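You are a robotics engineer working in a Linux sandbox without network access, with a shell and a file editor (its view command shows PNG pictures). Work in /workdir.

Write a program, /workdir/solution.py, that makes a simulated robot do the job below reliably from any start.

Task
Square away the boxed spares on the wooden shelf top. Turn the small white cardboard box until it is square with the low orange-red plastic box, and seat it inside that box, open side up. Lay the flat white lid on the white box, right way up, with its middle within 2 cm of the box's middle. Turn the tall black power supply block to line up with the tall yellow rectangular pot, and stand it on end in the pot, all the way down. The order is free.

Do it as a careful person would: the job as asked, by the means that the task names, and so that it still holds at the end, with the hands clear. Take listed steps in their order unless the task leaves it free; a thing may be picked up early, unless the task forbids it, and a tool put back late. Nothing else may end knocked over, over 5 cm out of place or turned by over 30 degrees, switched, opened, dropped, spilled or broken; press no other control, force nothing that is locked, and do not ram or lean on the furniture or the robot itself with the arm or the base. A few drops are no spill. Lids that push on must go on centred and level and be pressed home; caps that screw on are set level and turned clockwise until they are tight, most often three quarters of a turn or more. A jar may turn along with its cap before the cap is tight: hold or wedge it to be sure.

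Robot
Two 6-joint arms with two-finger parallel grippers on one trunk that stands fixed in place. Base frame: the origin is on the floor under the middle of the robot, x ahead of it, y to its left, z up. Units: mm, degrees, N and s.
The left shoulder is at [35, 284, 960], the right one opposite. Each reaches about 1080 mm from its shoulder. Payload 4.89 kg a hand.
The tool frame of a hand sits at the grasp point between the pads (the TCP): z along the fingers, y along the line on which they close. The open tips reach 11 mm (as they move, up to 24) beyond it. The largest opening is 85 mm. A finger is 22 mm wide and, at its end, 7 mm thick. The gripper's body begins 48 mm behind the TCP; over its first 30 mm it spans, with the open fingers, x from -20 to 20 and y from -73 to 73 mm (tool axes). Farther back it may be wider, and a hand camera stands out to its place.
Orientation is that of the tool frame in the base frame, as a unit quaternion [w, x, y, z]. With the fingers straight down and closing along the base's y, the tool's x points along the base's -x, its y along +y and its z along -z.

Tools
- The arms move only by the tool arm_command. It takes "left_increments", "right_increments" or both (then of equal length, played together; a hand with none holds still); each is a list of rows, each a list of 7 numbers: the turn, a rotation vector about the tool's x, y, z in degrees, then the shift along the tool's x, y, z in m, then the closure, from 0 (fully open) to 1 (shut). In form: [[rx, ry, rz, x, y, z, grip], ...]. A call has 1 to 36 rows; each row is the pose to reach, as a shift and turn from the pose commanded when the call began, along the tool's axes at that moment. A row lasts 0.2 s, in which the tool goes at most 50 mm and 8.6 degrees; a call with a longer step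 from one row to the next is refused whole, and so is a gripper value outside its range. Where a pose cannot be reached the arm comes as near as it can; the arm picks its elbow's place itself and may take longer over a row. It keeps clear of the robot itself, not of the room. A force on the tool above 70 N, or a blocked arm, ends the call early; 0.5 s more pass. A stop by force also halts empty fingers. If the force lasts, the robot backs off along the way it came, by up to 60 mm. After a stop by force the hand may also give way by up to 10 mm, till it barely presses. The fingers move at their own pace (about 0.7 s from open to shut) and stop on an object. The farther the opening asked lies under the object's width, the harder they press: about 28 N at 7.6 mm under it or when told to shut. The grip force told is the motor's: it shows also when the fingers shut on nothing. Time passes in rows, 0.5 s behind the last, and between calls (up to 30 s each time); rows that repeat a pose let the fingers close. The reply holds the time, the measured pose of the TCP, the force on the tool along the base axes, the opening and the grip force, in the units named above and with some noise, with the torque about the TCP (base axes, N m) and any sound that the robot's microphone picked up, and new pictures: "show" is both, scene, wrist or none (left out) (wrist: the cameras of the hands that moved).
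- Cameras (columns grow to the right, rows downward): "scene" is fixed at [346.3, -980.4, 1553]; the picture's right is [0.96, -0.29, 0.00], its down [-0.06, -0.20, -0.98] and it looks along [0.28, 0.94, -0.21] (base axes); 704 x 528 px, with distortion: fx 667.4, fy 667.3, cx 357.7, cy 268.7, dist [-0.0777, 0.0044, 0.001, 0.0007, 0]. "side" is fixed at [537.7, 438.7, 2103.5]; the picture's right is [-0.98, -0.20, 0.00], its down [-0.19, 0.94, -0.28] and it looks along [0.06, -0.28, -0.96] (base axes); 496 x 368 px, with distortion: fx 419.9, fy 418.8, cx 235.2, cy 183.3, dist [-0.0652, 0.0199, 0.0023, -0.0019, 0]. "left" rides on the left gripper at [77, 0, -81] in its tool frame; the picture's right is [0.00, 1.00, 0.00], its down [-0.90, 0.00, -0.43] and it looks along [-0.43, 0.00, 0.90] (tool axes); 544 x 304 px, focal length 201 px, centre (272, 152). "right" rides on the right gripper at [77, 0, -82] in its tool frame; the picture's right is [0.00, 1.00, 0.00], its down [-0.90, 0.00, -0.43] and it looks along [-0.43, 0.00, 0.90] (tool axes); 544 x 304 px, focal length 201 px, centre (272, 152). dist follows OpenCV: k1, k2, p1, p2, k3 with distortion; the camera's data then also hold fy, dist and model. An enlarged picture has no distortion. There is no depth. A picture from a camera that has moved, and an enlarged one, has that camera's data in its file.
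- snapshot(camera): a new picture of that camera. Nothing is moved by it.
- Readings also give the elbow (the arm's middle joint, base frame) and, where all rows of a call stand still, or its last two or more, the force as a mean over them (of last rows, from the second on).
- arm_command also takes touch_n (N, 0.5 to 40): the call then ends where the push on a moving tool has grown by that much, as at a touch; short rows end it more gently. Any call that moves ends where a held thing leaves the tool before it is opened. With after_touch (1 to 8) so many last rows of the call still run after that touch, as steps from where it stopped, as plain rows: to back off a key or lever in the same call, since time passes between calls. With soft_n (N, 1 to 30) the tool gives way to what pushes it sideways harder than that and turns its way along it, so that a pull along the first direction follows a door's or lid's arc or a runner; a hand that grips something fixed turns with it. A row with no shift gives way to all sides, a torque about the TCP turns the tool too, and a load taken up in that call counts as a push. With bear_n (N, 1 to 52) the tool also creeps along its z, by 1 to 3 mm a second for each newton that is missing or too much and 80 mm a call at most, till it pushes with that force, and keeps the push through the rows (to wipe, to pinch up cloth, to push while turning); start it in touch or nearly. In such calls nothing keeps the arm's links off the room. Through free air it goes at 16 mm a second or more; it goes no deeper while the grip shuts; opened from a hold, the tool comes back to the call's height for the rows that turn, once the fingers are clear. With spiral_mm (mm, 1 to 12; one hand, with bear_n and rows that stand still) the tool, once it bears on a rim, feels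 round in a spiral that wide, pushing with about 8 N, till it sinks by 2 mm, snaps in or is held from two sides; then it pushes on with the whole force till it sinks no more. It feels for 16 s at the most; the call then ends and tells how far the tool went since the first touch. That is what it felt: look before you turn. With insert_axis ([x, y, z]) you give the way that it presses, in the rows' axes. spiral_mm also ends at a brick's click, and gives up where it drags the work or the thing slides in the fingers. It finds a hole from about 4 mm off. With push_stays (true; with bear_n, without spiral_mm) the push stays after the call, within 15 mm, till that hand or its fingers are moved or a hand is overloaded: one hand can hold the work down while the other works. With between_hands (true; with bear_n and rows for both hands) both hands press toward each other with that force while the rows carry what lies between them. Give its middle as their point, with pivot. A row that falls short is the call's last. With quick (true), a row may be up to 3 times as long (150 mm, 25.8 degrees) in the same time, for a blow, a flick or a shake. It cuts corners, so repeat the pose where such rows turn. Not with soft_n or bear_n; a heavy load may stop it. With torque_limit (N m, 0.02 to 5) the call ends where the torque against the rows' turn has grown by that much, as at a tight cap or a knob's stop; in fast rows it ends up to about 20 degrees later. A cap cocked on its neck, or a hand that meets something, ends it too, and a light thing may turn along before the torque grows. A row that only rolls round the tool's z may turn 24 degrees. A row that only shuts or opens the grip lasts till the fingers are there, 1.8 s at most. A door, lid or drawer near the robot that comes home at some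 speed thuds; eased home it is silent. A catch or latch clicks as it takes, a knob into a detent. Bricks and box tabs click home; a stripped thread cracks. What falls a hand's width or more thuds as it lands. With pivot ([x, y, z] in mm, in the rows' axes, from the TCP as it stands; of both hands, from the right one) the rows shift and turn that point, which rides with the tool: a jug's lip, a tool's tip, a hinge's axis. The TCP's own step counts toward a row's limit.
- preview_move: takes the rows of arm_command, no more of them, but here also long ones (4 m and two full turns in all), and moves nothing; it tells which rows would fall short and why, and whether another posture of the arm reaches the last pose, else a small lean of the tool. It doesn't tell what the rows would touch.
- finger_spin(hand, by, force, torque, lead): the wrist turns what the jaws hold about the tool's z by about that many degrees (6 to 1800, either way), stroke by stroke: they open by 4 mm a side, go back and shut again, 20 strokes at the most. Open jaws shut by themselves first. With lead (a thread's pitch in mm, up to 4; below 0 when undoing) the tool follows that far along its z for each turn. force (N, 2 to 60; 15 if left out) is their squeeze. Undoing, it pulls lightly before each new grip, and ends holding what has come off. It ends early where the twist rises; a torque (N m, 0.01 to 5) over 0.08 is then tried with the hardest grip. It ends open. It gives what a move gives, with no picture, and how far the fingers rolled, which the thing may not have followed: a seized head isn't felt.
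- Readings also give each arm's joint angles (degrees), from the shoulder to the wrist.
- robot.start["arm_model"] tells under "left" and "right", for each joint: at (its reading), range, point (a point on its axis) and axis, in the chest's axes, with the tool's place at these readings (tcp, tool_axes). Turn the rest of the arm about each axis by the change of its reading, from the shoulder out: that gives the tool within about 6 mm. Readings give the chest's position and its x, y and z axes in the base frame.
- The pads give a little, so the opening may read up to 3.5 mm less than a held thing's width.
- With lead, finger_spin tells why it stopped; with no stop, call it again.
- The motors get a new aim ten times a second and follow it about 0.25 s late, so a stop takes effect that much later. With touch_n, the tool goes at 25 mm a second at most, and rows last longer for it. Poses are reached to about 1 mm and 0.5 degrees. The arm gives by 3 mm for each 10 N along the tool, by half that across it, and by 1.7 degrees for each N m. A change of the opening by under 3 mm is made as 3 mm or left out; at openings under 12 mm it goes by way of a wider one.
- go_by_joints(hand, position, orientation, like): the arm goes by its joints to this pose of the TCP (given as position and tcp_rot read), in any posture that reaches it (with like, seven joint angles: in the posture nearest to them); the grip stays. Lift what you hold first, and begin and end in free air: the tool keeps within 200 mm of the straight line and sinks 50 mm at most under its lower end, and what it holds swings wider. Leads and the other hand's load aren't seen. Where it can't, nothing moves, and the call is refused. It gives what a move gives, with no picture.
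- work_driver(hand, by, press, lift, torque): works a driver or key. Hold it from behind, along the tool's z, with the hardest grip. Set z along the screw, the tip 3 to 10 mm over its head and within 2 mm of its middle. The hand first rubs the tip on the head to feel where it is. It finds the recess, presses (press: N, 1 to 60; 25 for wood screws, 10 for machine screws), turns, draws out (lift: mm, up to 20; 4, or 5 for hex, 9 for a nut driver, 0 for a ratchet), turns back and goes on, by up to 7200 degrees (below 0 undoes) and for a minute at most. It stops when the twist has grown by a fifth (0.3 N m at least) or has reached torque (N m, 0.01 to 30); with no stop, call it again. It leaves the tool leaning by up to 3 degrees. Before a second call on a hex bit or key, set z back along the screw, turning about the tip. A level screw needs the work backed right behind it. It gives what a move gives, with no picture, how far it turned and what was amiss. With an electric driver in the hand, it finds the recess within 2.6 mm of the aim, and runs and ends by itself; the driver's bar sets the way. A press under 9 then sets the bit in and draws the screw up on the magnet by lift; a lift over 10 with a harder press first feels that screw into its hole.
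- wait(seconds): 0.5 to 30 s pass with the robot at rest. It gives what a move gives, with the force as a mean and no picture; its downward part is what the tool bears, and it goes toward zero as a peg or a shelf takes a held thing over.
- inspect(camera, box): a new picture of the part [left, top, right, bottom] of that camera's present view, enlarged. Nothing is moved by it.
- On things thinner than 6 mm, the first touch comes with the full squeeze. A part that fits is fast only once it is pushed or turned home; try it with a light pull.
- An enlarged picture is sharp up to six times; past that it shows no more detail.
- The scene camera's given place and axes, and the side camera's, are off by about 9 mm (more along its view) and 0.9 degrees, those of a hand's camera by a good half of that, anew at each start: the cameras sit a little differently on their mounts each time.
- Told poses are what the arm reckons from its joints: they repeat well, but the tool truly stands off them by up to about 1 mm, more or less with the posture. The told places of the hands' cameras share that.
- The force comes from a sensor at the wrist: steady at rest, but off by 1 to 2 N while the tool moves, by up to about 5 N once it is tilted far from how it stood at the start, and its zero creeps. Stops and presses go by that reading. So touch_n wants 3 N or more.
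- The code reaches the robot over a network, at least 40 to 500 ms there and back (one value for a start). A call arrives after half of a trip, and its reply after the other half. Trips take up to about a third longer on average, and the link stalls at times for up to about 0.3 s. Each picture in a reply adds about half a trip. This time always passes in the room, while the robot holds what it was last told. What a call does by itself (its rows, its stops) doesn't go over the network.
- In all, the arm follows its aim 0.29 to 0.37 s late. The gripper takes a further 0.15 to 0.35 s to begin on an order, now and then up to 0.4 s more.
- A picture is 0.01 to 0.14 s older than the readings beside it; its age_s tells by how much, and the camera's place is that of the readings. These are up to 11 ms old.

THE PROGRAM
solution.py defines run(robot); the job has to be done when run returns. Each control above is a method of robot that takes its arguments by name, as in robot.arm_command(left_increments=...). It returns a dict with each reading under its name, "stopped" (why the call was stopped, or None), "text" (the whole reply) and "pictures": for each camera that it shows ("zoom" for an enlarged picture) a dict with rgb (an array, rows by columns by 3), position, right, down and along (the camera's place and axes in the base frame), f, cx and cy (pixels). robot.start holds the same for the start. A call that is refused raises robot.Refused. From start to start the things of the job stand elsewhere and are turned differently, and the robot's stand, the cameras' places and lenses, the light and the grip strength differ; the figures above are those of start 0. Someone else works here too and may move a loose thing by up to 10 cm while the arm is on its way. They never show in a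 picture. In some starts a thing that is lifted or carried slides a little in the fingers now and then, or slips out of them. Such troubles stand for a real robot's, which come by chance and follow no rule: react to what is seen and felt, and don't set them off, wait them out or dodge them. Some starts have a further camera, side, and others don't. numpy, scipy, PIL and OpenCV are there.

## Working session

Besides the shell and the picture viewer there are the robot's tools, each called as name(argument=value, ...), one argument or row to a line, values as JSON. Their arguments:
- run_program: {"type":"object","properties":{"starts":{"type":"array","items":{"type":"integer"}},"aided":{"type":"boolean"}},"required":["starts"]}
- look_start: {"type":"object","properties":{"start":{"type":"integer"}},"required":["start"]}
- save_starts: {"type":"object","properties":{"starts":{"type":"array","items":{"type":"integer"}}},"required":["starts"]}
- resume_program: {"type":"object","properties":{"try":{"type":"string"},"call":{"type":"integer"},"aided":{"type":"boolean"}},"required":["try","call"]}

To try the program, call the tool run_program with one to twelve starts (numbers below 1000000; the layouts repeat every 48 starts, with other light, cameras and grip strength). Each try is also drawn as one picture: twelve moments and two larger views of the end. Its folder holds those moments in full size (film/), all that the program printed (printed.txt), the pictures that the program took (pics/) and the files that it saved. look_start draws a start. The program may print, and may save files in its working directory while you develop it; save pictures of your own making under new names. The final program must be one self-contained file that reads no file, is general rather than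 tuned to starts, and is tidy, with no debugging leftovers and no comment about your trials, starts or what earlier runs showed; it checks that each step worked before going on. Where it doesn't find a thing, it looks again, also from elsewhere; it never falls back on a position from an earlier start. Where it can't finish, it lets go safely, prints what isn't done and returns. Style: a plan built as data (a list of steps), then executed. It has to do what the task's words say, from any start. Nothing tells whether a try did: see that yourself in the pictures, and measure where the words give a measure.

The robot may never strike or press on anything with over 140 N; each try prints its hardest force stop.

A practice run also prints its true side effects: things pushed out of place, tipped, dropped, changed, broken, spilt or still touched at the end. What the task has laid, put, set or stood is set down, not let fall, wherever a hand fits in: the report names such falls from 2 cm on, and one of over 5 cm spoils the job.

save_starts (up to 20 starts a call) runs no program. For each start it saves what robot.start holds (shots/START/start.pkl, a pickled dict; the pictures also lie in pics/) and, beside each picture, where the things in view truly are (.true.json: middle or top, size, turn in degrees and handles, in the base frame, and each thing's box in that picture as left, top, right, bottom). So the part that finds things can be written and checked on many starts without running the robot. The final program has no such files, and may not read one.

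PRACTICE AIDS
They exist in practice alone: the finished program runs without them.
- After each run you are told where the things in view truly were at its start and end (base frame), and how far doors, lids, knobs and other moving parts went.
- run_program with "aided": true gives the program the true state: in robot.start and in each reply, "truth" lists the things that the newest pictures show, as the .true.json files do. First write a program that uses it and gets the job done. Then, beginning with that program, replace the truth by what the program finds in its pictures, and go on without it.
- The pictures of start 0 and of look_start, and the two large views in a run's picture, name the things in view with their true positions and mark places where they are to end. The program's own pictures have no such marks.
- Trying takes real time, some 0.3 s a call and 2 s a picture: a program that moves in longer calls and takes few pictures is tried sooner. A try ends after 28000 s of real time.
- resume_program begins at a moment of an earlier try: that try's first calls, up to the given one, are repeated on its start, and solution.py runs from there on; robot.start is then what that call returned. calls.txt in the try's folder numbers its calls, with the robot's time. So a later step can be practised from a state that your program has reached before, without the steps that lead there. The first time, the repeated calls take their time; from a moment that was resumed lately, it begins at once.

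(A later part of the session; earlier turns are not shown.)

View /workdir/dev/m1.png

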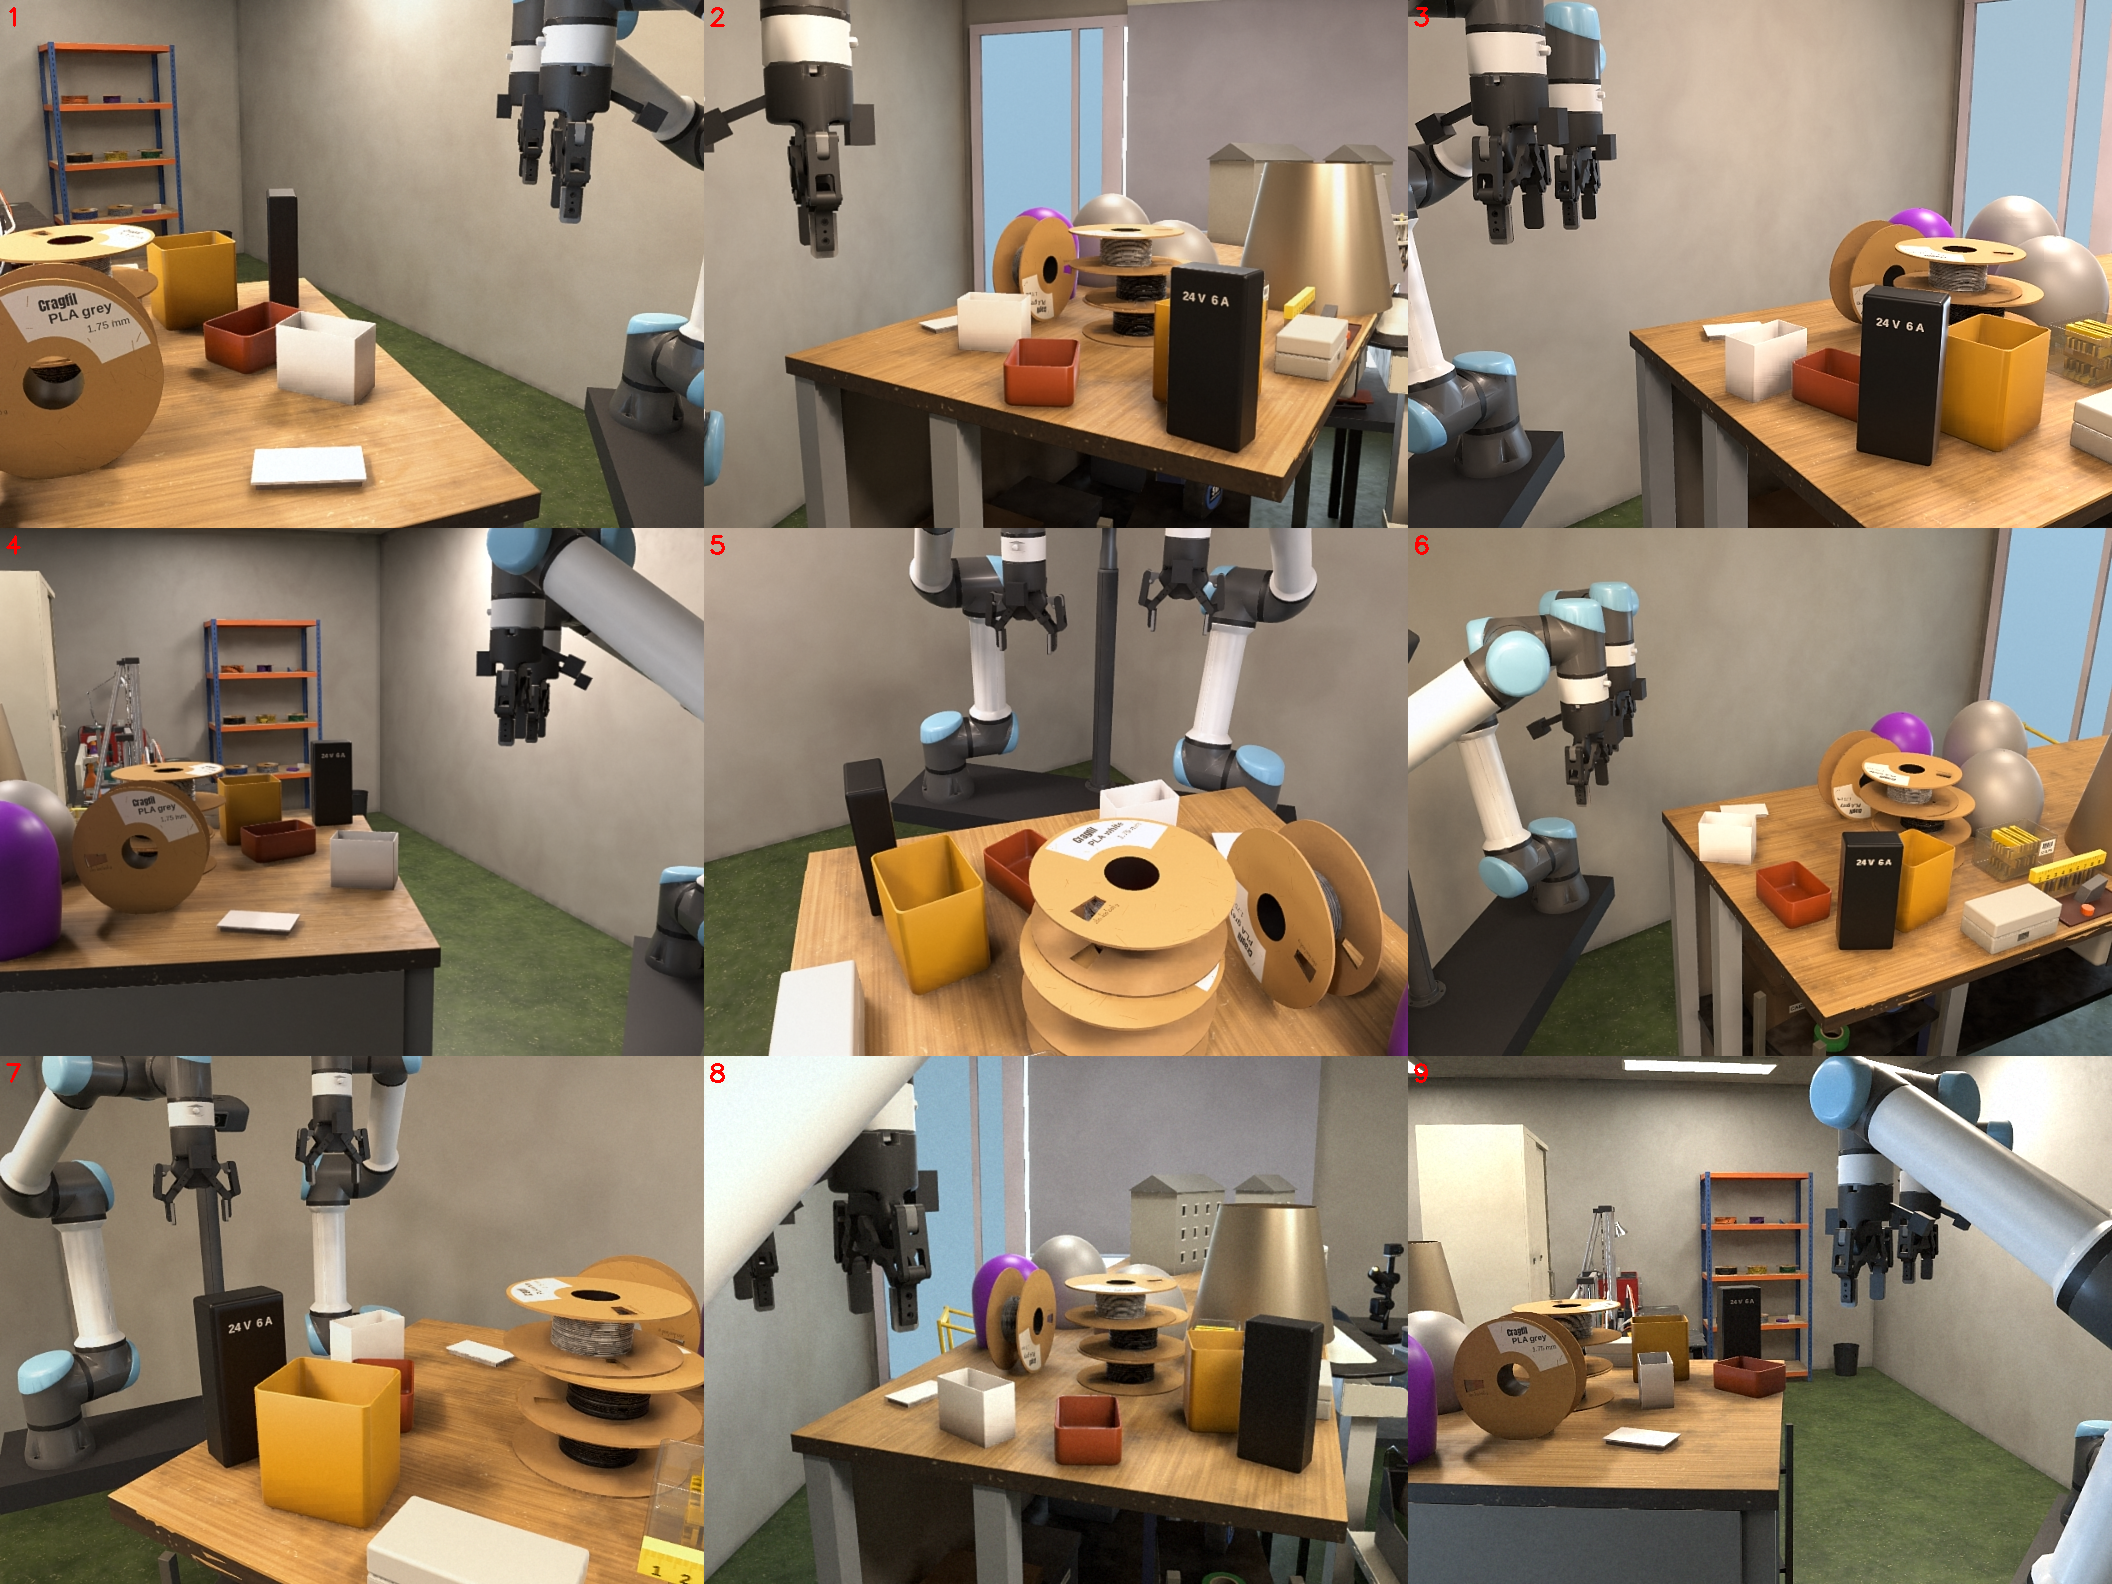

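View /workdir/dev/m2.png

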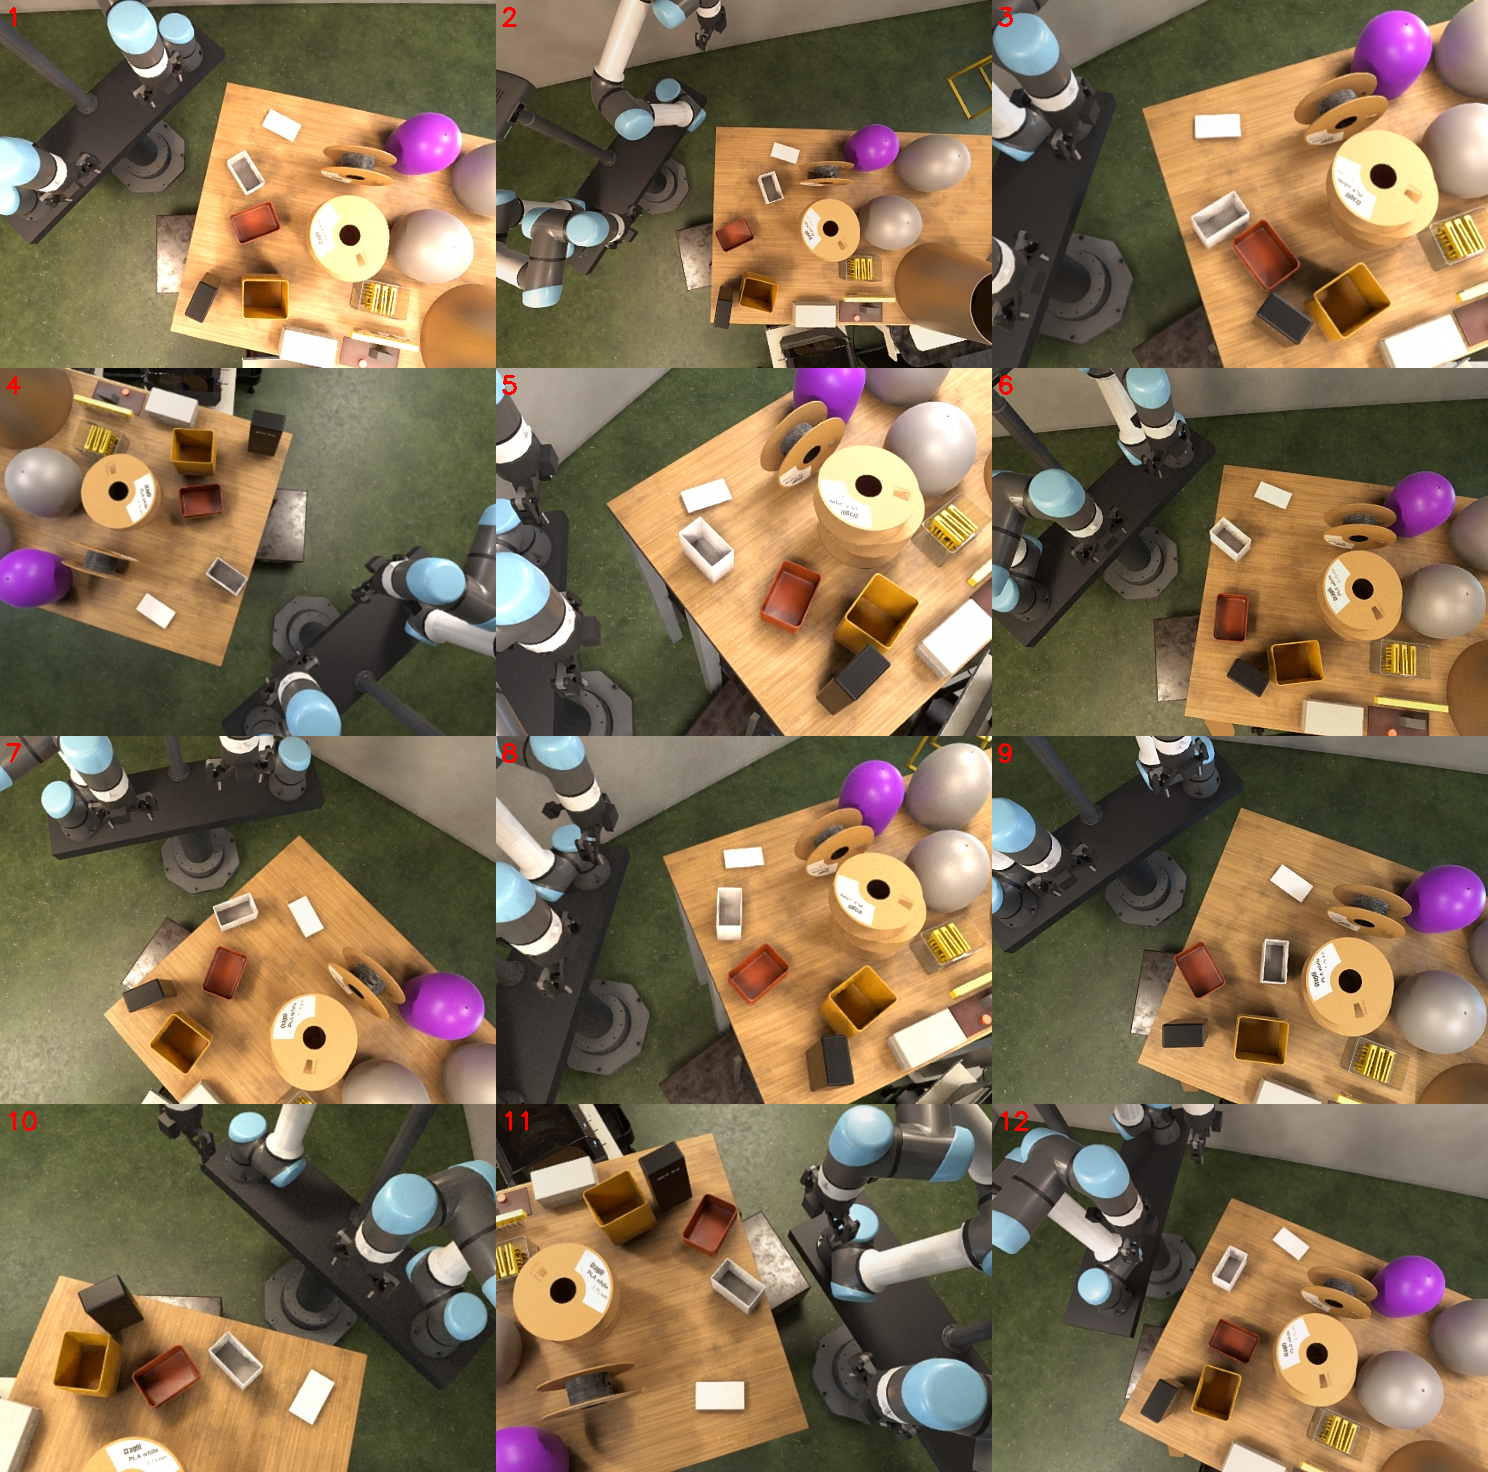

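```bash
cd /workdir; python3 - <<'E'
import json,glob
for s in (1,2,8):
    for t in json.load(open(f'shots/{s}/pics/000_scene.true.json'))['things']: print(s,t)
import pickle
for s in range(0,36,3):
    d=pickle.load(open(f'shots/{s}/start.pkl','rb'))
    print(s,d['left_position'],d['right_position'],d['left_tcp_rot'],d['chest position'],[(k,p['rgb'].shape[:2],round(p['f'])) for k,p in d['pictures'].items()])
E
cat > solution.py <<'E'
import os, sys, numpy as np
def run(robot):
    print(os.getcwd(), sys.version, os.path.exists('/workdir/dev'), os.cpu_count())
    print(robot.start.get('truth'))
    for box in ([0,20,260,280],[200,280,400,430]):
        r=robot.inspect(camera='scene',box=box)
        print(r['text']); print({k:(v.shape if k=='rgb' else v) for k,v in r['pictures']['zoom'].items()})
    r=robot.inspect(camera='left',box=[136,76,408,228])
    print({k:(v.shape if k=='rgb' else v) for k,v in r['pictures']['zoom'].items()})
    r=robot.inspect(camera='left',box=[200,100,300,200])
    print({k:(v.shape if k=='rgb' else v) for k,v in r['pictures']['zoom'].items()})
    rows=[[0,-4*i,0,-0.02*i,0,0,0] for i in range(1,9)]
    r=robot.preview_move(left_increments=rows); print(r)
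    r=robot.preview_move(left_increments=[[0,0,0,-0.1*i,0,0,0] for i in range(1,9)]); print(r)
    r=robot.arm_command(left_increments=rows,show='wrist'); print(r['text']); print(r.keys())
    r=robot.snapshot(camera='left'); print(r['text']); print(r.keys())
    for g in (0.1,0.2,0.3,0.5,1.0,0):
        r=robot.arm_command(left_increments=[[0,0,0,0,0,0,g]],show='wrist'); print(g,r['time_s'],r['left_gripper_width'],r['left_grasp_force'],r['left_position'])
E
```

```text
1 {'name': 'small box', 'centre': [617.0, 187.0, 1142.0], 'size': [108.0, 60.0, 85.0], 'yaw': -15.0, 'tilt': 0, 'foot_top_z': [1100.0, 1185.0], 'box': [276, 311, 376, 406]}
1 {'name': 'orange case', 'top': [735.0, 101.0, 1104.0], 'size': [124.0, 84.0], 'yaw': 64.0}
1 {'name': 'small box lid', 'centre': [590.0, 379.0, 1105.0], 'size': [108.0, 60.0, 11.0], 'yaw': 15.0, 'tilt': 0, 'foot_top_z': [1100.0, 1111.0], 'box': [250, 445, 367, 490]}
1 {'name': 'spare power supply', 'centre': [768.0, -134.0, 1197.0], 'size': [50.0, 90.0, 195.0], 'yaw': -161.0, 'tilt': 0, 'foot_top_z': [1100.0, 1295.0], 'box': [266, 188, 299, 308]}
1 {'name': 'yellow case', 'top': [888.0, -28.0, 1104.0], 'size': [94.0, 114.0], 'yaw': 132.0}
2 {'name': 'small box', 'centre': [689.0, 263.0, 1142.0], 'size': [108.0, 60.0, 85.0], 'yaw': -39.0, 'tilt': 0, 'foot_top_z': [1100.0, 1185.0], 'box': [253, 292, 327, 353]}
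2 {'name': 'orange case', 'top': [670.0, 38.0, 1104.0], 'size': [124.0, 84.0], 'yaw': 58.0}
2 {'name': 'small box lid', 'centre': [666.0, 425.0, 1105.0], 'size': [108.0, 60.0, 11.0], 'yaw': 15.0, 'tilt': 0, 'foot_top_z': [1100.0, 1111.0], 'box': [214, 315, 254, 334]}
2 {'name': 'spare power supply', 'centre': [769.0, -188.0, 1197.0], 'size': [50.0, 90.0, 195.0], 'yaw': -156.0, 'tilt': 0, 'foot_top_z': [1100.0, 1295.0], 'box': [462, 262, 561, 454]}
2 {'name': 'yellow case', 'top': [849.0, -86.0, 1104.0], 'size': [94.0, 114.0], 'yaw': -71.0}
2 {'name': 'plastic box', 'centre': [670.0, 38.0, 1127.0], 'size': [130.0, 90.0, 55.0], 'yaw': 58.0, 'tilt': 0, 'foot_top_z': [1100.0, 1155.0], 'box': [299, 338, 376, 407]}
8 {'name': 'small box', 'centre': [625.0, 157.0, 1142.0], 'size': [108.0, 60.0, 85.0], 'yaw': 97.0, 'tilt': 0, 'foot_top_z': [1100.0, 1185.0], 'box': [233, 312, 311, 393]}
8 {'name': 'orange case', 'top': [718.0, 13.0, 1104.0], 'size': [124.0, 84.0], 'yaw': 50.0}
8 {'name': 'small box lid', 'centre': [634.0, 357.0, 1105.0], 'size': [108.0, 60.0, 11.0], 'yaw': 15.0, 'tilt': 0, 'foot_top_z': [1100.0, 1111.0], 'box': [180, 324, 234, 353]}
8 {'name': 'spare power supply', 'centre': [882.0, -184.0, 1197.0], 'size': [50.0, 90.0, 195.0], 'yaw': 12.0, 'tilt': 0, 'foot_top_z': [1100.0, 1295.0], 'box': [532, 258, 620, 419]}
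8 {'name': 'yellow case', 'top': [945.0, -38.0, 1104.0], 'size': [94.0, 114.0], 'yaw': -45.0}
8 {'name': 'plastic box', 'centre': [718.0, 13.0, 1127.0], 'size': [130.0, 90.0, 55.0], 'yaw': 50.0, 'tilt': 0, 'foot_top_z': [1100.0, 1155.0], 'box': [350, 339, 419, 410]}
0 [306.9, 238.1, 1396.5] [383.1, -61.3, 1340.3] [0.001, -0.001, 1.0, 0.0] [-0.3, -0.0, 959.9] [('scene', (528, 704), 667), ('right', (304, 544), 201), ('left', (304, 544), 201), ('side', (368, 496), 420)]
3 [347.7, 172.0, 1341.0] [369.8, -119.5, 1376.0] [0.0, 0.0, 1.0, -0.001] [0.0, -0.1, 960.0] [('scene', (528, 704), 667), ('right', (304, 544), 201), ('left', (304, 544), 201), ('side', (368, 496), 487)]
6 [344.2, 178.8, 1341.2] [379.3, -81.3, 1340.8] [0.0, -0.001, 1.0, 0.0] [-0.1, -0.1, 959.9] [('scene', (528, 704), 667), ('right', (304, 544), 201), ('left', (304, 544), 201), ('side', (368, 496), 357)]
9 [323.1, 214.9, 1341.0] [370.6, -117.0, 1341.2] [0.0, 0.0, 1.0, 0.0] [-0.0, 0.1, 960.1] [('scene', (528, 704), 667), ('right', (304, 544), 201), ('left', (304, 544), 201), ('side', (368, 496), 379)]
12 [384.8, -49.9, 1341.0] [306.2, -361.8, 1369.3] [0.001, 0.0, 1.0, -0.001] [0.1, 0.0, 960.1] [('scene', (528, 704), 557), ('right', (304, 544), 201), ('left', (304, 544), 201), ('side', (368, 496), 328)]
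15 [320.3, 219.1, 1375.4] [382.6, -63.1, 1386.2] [0.001, 0.001, 1.0, -0.001] [0.1, 0.2, 960.0] [('scene', (528, 704), 612), ('right', (304, 544), 201), ('left', (304, 544), 201), ('side', (368, 496), 433)]
18 [324.7, 212.6, 1341.2] [379.4, -80.7, 1340.8] [0.0, -0.001, 1.0, 0.0] [0.0, -0.1, 960.1] [('scene', (528, 704), 611), ('right', (304, 544), 201), ('left', (304, 544), 201), ('side', (368, 496), 298)]
21 [318.6, 221.9, 1340.4] [383.3, -282.1, 1341.3] [0.0, 0.0, 1.0, 0.0] [0.2, 0.0, 960.0] [('scene', (528, 704), 635), ('right', (304, 544), 201), ('left', (304, 544), 201), ('side', (368, 496), 406)]
24 [331.3, 202.7, 1341.3] [359.3, -145.0, 1340.8] [0.001, 0.0, 1.0, 0.0] [-0.0, -0.0, 960.1] [('scene', (528, 704), 667), ('right', (304, 544), 201), ('left', (304, 544), 201), ('side', (368, 496), 358)]
27 [369.0, 119.7, 1340.8] [365.0, -131.1, 1340.8] [0.0, 0.0, 1.0, 0.0] [-0.1, 0.2, 960.0] [('scene', (528, 704), 667), ('right', (304, 544), 201), ('left', (304, 544), 201), ('side', (368, 496), 396)]
30 [354.7, 157.8, 1341.7] [348.8, -169.0, 1370.4] [0.001, 0.0, 1.0, -0.001] [0.1, -0.2, 960.0] [('scene', (528, 704), 611), ('right', (304, 544), 201), ('left', (304, 544), 201), ('side', (368, 496), 487)]
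33 [319.7, 219.9, 1361.2] [384.6, -45.8, 1340.5] [0.0, 0.0, 1.0, 0.0] [0.0, -0.0, 959.9] [('scene', (528, 704), 526), ('right', (304, 544), 201), ('left', (304, 544), 201), ('side', (368, 496), 487)]
```

run_program(
  starts=[2],
  aided=true,
)

```text
start 2: the program ran to its end; ended at 17 s after 14 calls; force stops 0; side effects: none; picture: runs/003_start2/film.png
truly, at the start (base frame, mm): small box middle [689.0, 263.0, 1142.0], turned -39.0 degrees; orange case top [670.0, 38.0, 1104.0], turned 58.0 degrees; small box lid middle [666.0, 425.0, 1105.0], turned 15.0 degrees; spare power supply middle [769.0, -188.0, 1197.0], turned -156.0 degrees; yellow case top [849.0, -86.0, 1104.0], turned -71.0 degrees; plastic box middle [670.0, 38.0, 1127.0], turned 58.0 degrees
truly, at the end (base frame, mm): small box middle [689.0, 263.0, 1142.0], turned -39.0 degrees; orange case top [670.0, 38.0, 1104.0], turned 58.0 degrees; small box lid middle [666.0, 425.0, 1105.0], turned 15.0 degrees; spare power supply middle [769.0, -188.0, 1197.0], turned -156.0 degrees; yellow case top [849.0, -86.0, 1104.0], turned -71.0 degrees; plastic box middle [670.0, 38.0, 1127.0], turned 58.0 degrees
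last pose from here)', 'left hand would fall short': 'row 5, 6, 7, 8 (row 5: joint 3 at its end (1 is at the shoulder); short by 46.0 mm and 0.0 degrees; no clear posture reaches the last pose from here)', 'truth': [{'name': 'small box', 'centre': [689.0, 263.0, 1142.0], 'size': [108.0, 60.0, 85.0], 'yaw': -39.0, 'tilt': 0, 'foot_top_z': [1100.0, 1185.0]}, {'name': 'orange case', 'top': [670.0, 38.0, 1104.0], 'size': [124.0, 84.0], 'yaw': 58.0}, {'name': 'small box lid', 'centre': [666.0, 425.0, 1105.0], 'size': [108.0, 60.0, 11.0], 'yaw': 15.0, 'tilt': 0, 'foot_top_z': [1100.0, 1111.0]}, {'name': 'spare power supply', 'centre': [769.0, -188.0, 1197.0], 'size': [50.0, 90.0, 195.0], 'yaw': -156.0, 'tilt': 0, 'foot_top_z': [1100.0, 1295.0]}, {'name': 'yellow case', 'top': [849.0, -86.0, 1104.0], 'size': [94.0, 114.0], 'yaw': -71.0}, {'name': 'plastic box', 'centre': [670.0, 38.0, 1127.0], 'size': [130.0, 90.0, 55.0], 'yaw': 58.0, 'tilt': 0, 'foot_top_z': [1100.0, 1155.0]}], 'pictures': {}}
time_s: 4.8
left_position: [392.4, 569.6, 1341.8]
left_tcp_rot: [0.275, 0.001, 0.961, 0.0]
left_force: [0.6, -0.6, 0.8]
left_moment: [0.06, 0.08, 0.0]
left_gripper_width: 85.1
left_grasp_force: 0.1
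left_joint angles: [-68.2, -31.1, 0.0, 90.3, 72.3, 60.6, -64.8]
left_elbow: [-15.2, 214.2, 1324.0]
right_position: [371.8, -108.2, 1341.1]
right_tcp_rot: [0.0, -0.002, 1.0, 0.0]
right_force: [-0.2, -0.2, -0.2]
right_moment: [0.03, -0.02, 0.0]
right_gripper_width: 85.1
right_grasp_force: 0.0
right_joint angles: [27.3, -2.4, 0.0, 62.0, 59.6, 90.0, 27.1]
right_elbow: [41.1, -422.1, 1385.0]
left joints allow a turn about the tool's z of: [110.0, -240.0]
chest position: [-0.1, 0.2, 959.9]
chest axes: [[1.0, 0.0, 0.0], [0.0, 1.0, 0.0001], [0.0, -0.0001, 1.0]]
dict_keys(['stopped', 'text', 'time_s', 'left_position', 'left_tcp_rot', 'left_force', 'left_moment', 'left_gripper_width', 'left_grasp_force', 'left_joint angles', 'left_elbow', 'right_position', 'right_tcp_rot', 'right_force', 'right_moment', 'right_gripper_width', 'right_grasp_force', 'right_joint angles', 'right_elbow', "left joints allow a turn about the tool's z of", 'chest position', 'chest axes', 'truth', 'pictures'])
taken
dict_keys(['stopped', 'text', 'taken', 'truth', 'pictures'])
0.1 6.9 76.3 0.0 [392.5, 569.8, 1341.6]
0.2 8.6 68.4 0.2 [392.5, 569.8, 1341.6]
0.3 10.3 59.2 0.0 [392.5, 569.8, 1341.6]
0.5 12.2 42.5 0.0 [392.5, 569.8, 1341.6]
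1.0 14.1 0.0 34.9 [392.5, 569.8, 1341.6]
0 16.4 85.1 0.0 [392.5, 569.8, 1341.6]
```

```bash
cd /workdir; ls -R runs/003_start2 | head -60; cut -c1-700 runs/003_start2/printed.txt | head -14; cat runs/003_start2/calls.txt
```

```text
runs/003_start2:
calls.txt
film
film.png
pics
printed.txt
solution.py

runs/003_start2/film:
00_0s.png
01_0s.png
02_5s.png
03_5s.png
04_5s.png
05_10s.png
06_10s.png
07_16s.png
08_16s.png
09_16s.png
10_17s.png
11_17s.png

runs/003_start2/pics:
000_left.json
000_left.png
000_right.json
000_right.png
000_scene.json
000_scene.png
000_side.json
000_side.png
001_zoom.json
001_zoom.png
002_zoom.json
002_zoom.png
003_zoom.json
003_zoom.png
004_zoom.json
004_zoom.png
007_left.json
007_left.png
008_left.json
008_left.png
010_left.json
010_left.png
011_left.json
011_left.png
012_left.json
012_left.png
014_left.json
014_left.png
015_left.json
015_left.png
016_left.json
016_left.png
/workdir/runs/003_start2 3.13.15 (main, Aug  5 2026, 12:25:43) [GCC 15.3.0] True 2
[{'name': 'small box', 'centre': [689.0, 263.0, 1142.0], 'size': [108.0, 60.0, 85.0], 'yaw': -39.0, 'tilt': 0, 'foot_top_z': [1100.0, 1185.0]}, {'name': 'orange case', 'top': [670.0, 38.0, 1104.0], 'size': [124.0, 84.0], 'yaw': 58.0}, {'name': 'small box lid', 'centre': [666.0, 425.0, 1105.0], 'size': [108.0, 60.0, 11.0], 'yaw': 15.0, 'tilt': 0, 'foot_top_z': [1100.0, 1111.0]}, {'name': 'spare power supply', 'centre': [769.0, -188.0, 1197.0], 'size': [50.0, 90.0, 195.0], 'yaw': -156.0, 'tilt': 0, 'foot_top_z': [1100.0, 1295.0]}, {'name': 'yellow case', 'top': [849.0, -86.0, 1104.0], 'size': [94.0, 114.0], 'yaw': -71.0}, {'name': 'plastic box', 'centre': [670.0, 38.0, 1127.0], 'size': [130.0,
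1.95 times; it has an f, cx and cy of its own
{'position': array([ 296.5, -739.6, 1427. ]), 'right': array([ 0.8911, -0.4537,  0.    ]), 'down': array([-0.0778, -0.1529, -0.9852]), 'along': array([ 0.447 ,  0.8779, -0.1715]), 'f': 1298.4, 'cx': 735.3, 'cy': 502.6, 'age_s': 0.126, 'rgb': (525, 704, 3)}
3.47 times; it has an f, cx and cy of its own
{'position': array([ 296.5, -739.6, 1427. ]), 'right': array([ 0.8911, -0.4537,  0.    ]), 'down': array([-0.0778, -0.1529, -0.9852]), 'along': array([ 0.447 ,  0.8779, -0.1715]), 'f': 2313.8, 'cx': 554.3, 'cy': -39.4, 'age_s': 0.133, 'rgb': (525, 704, 3)}
{'position': array([ 155.6,  572. , 1422.8]), 'right': array([-9.0e-04,  1.0e+00,  1.5e-03]), 'down': array([9.027e-01, 1.000e-04, 4.304e-01]), 'along': array([ 0.4304,  0.0017, -0.9027]), 'f': 402.9, 'cx': 272.0, 'cy': 152.0, 'age_s': 0.105, 'rgb': (304, 544, 3)}
{'position': array([ 155.6,  571.9, 1422.8]), 'right': array([-8.0e-04,  1.0e+00,  1.5e-03]), 'down': array([9.027e-01, 1.000e-04, 4.304e-01]), 'along': array([ 0.4304,  0.0017, -0.9027]), 'f': 612.4, 'cx': 338.9, 'cy': 158.1, 'age_s': 0.122, 'rgb': (304, 544, 3)}
{'stopped': None, 'text': 'every row is in reach', 'every row is in reach': '', 'truth': [{'name': 'small box', 'centre': [689.0, 263.0, 1142.0], 'size': [108.0, 60.0, 85.0], 'yaw': -39.0, 'tilt': 0, 'foot_top_z': [1100.0, 1185.0]}, {'name': 'orange case', 'top': [670.0, 38.0, 1104.0], 'size': [124.0, 84.0], 'yaw': 58.0}, {'name': 'small box lid', 'centre': [666.0, 425.0, 1105.0], 'size': [108.0, 60.0, 11.0], 'yaw': 15.0, 'tilt': 0, 'foot_top_z': [1100.0, 1111.0]}, {'name': 'spare power supply', 'centre': [769.0, -188.0, 1197.0], 'size': [50.0, 90.0, 195.0], 'yaw': -156.0, 'tilt': 0, 'foot_top_z': [1100.0, 1295.0]}, {'name': 'yellow case', 'top': [849.0, -86.0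, 1104.0], 'size': [94.0, 114.0]
{'stopped': None, 'text': 'left hand would fall short: row 5, 6, 7, 8 (row 5: joint 3 at its end (1 is at the shoulder); short by 46.0 mm and 0.0 degrees; no clear posture reaches the last pose from here)', 'left hand would fall short': 'row 5, 6, 7, 8 (row 5: joint 3 at its end (1 is at the shoulder); short by 46.0 mm and 0.0 degrees; no clear posture reaches the last pose from here)', 'truth': [{'name': 'small box', 'centre': [689.0, 263.0, 1142.0], 'size': [108.0, 60.0, 85.0], 'yaw': -39.0, 'tilt': 0, 'foot_top_z': [1100.0, 1185.0]}, {'name': 'orange case', 'top': [670.0, 38.0, 1104.0], 'size': [124.0, 84.0], 'yaw': 58.0}, {'name': 'small box lid', 'centre': [666.0, 425.0, 1105.0], 'size'
time_s: 4.8
left_position: [392.4, 569.6, 1341.8]
left_tcp_rot: [0.275, 0.001, 0.961, 0.0]
left_force: [0.6, -0.6, 0.8]
1 0.2 s inspect
2 0.6 s inspect
3 1.0 s inspect
4 1.5 s inspect
5 1.9 s preview_move
6 2.2 s preview_move
7 4.8 s arm_command
8 5.2 s snapshot
9 6.9 s arm_command
10 8.6 s arm_command
11 10.3 s arm_command
12 12.2 s arm_command
13 14.1 s arm_command
14 16.4 s arm_command
```

```bash
cd /workdir; cat > dev/tile.py <<'E'
import sys,cv2,numpy as np
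out=sys.argv[1]; n=int(sys.argv[2]); ims=[]
for f in sys.argv[3:]:
    im=cv2.imread(f); cv2.putText(im,f.split('/')[-1][:-4],(4,14),0,0.45,(0,255,255),1); ims.append(im)
h=max(i.shape[0] for i in ims);w=max(i.shape[1] for i in ims)
ims=[np.pad(i,((0,h-i.shape[0]),(0,w-i.shape[1]),(0,0))) for i in ims]
while len(ims)%n: ims.append(ims[0]*0)
cv2.imwrite(out,np.vstack([np.hstack(ims[i:i+n]) for i in range(0,len(ims),n)]))
E
P=runs/003_start2/pics; python3 dev/tile.py dev/t.png 2 $P/001_zoom.png $P/002_zoom.png $P/007_left.png $P/015_left.png
```

```text
(no output)
```

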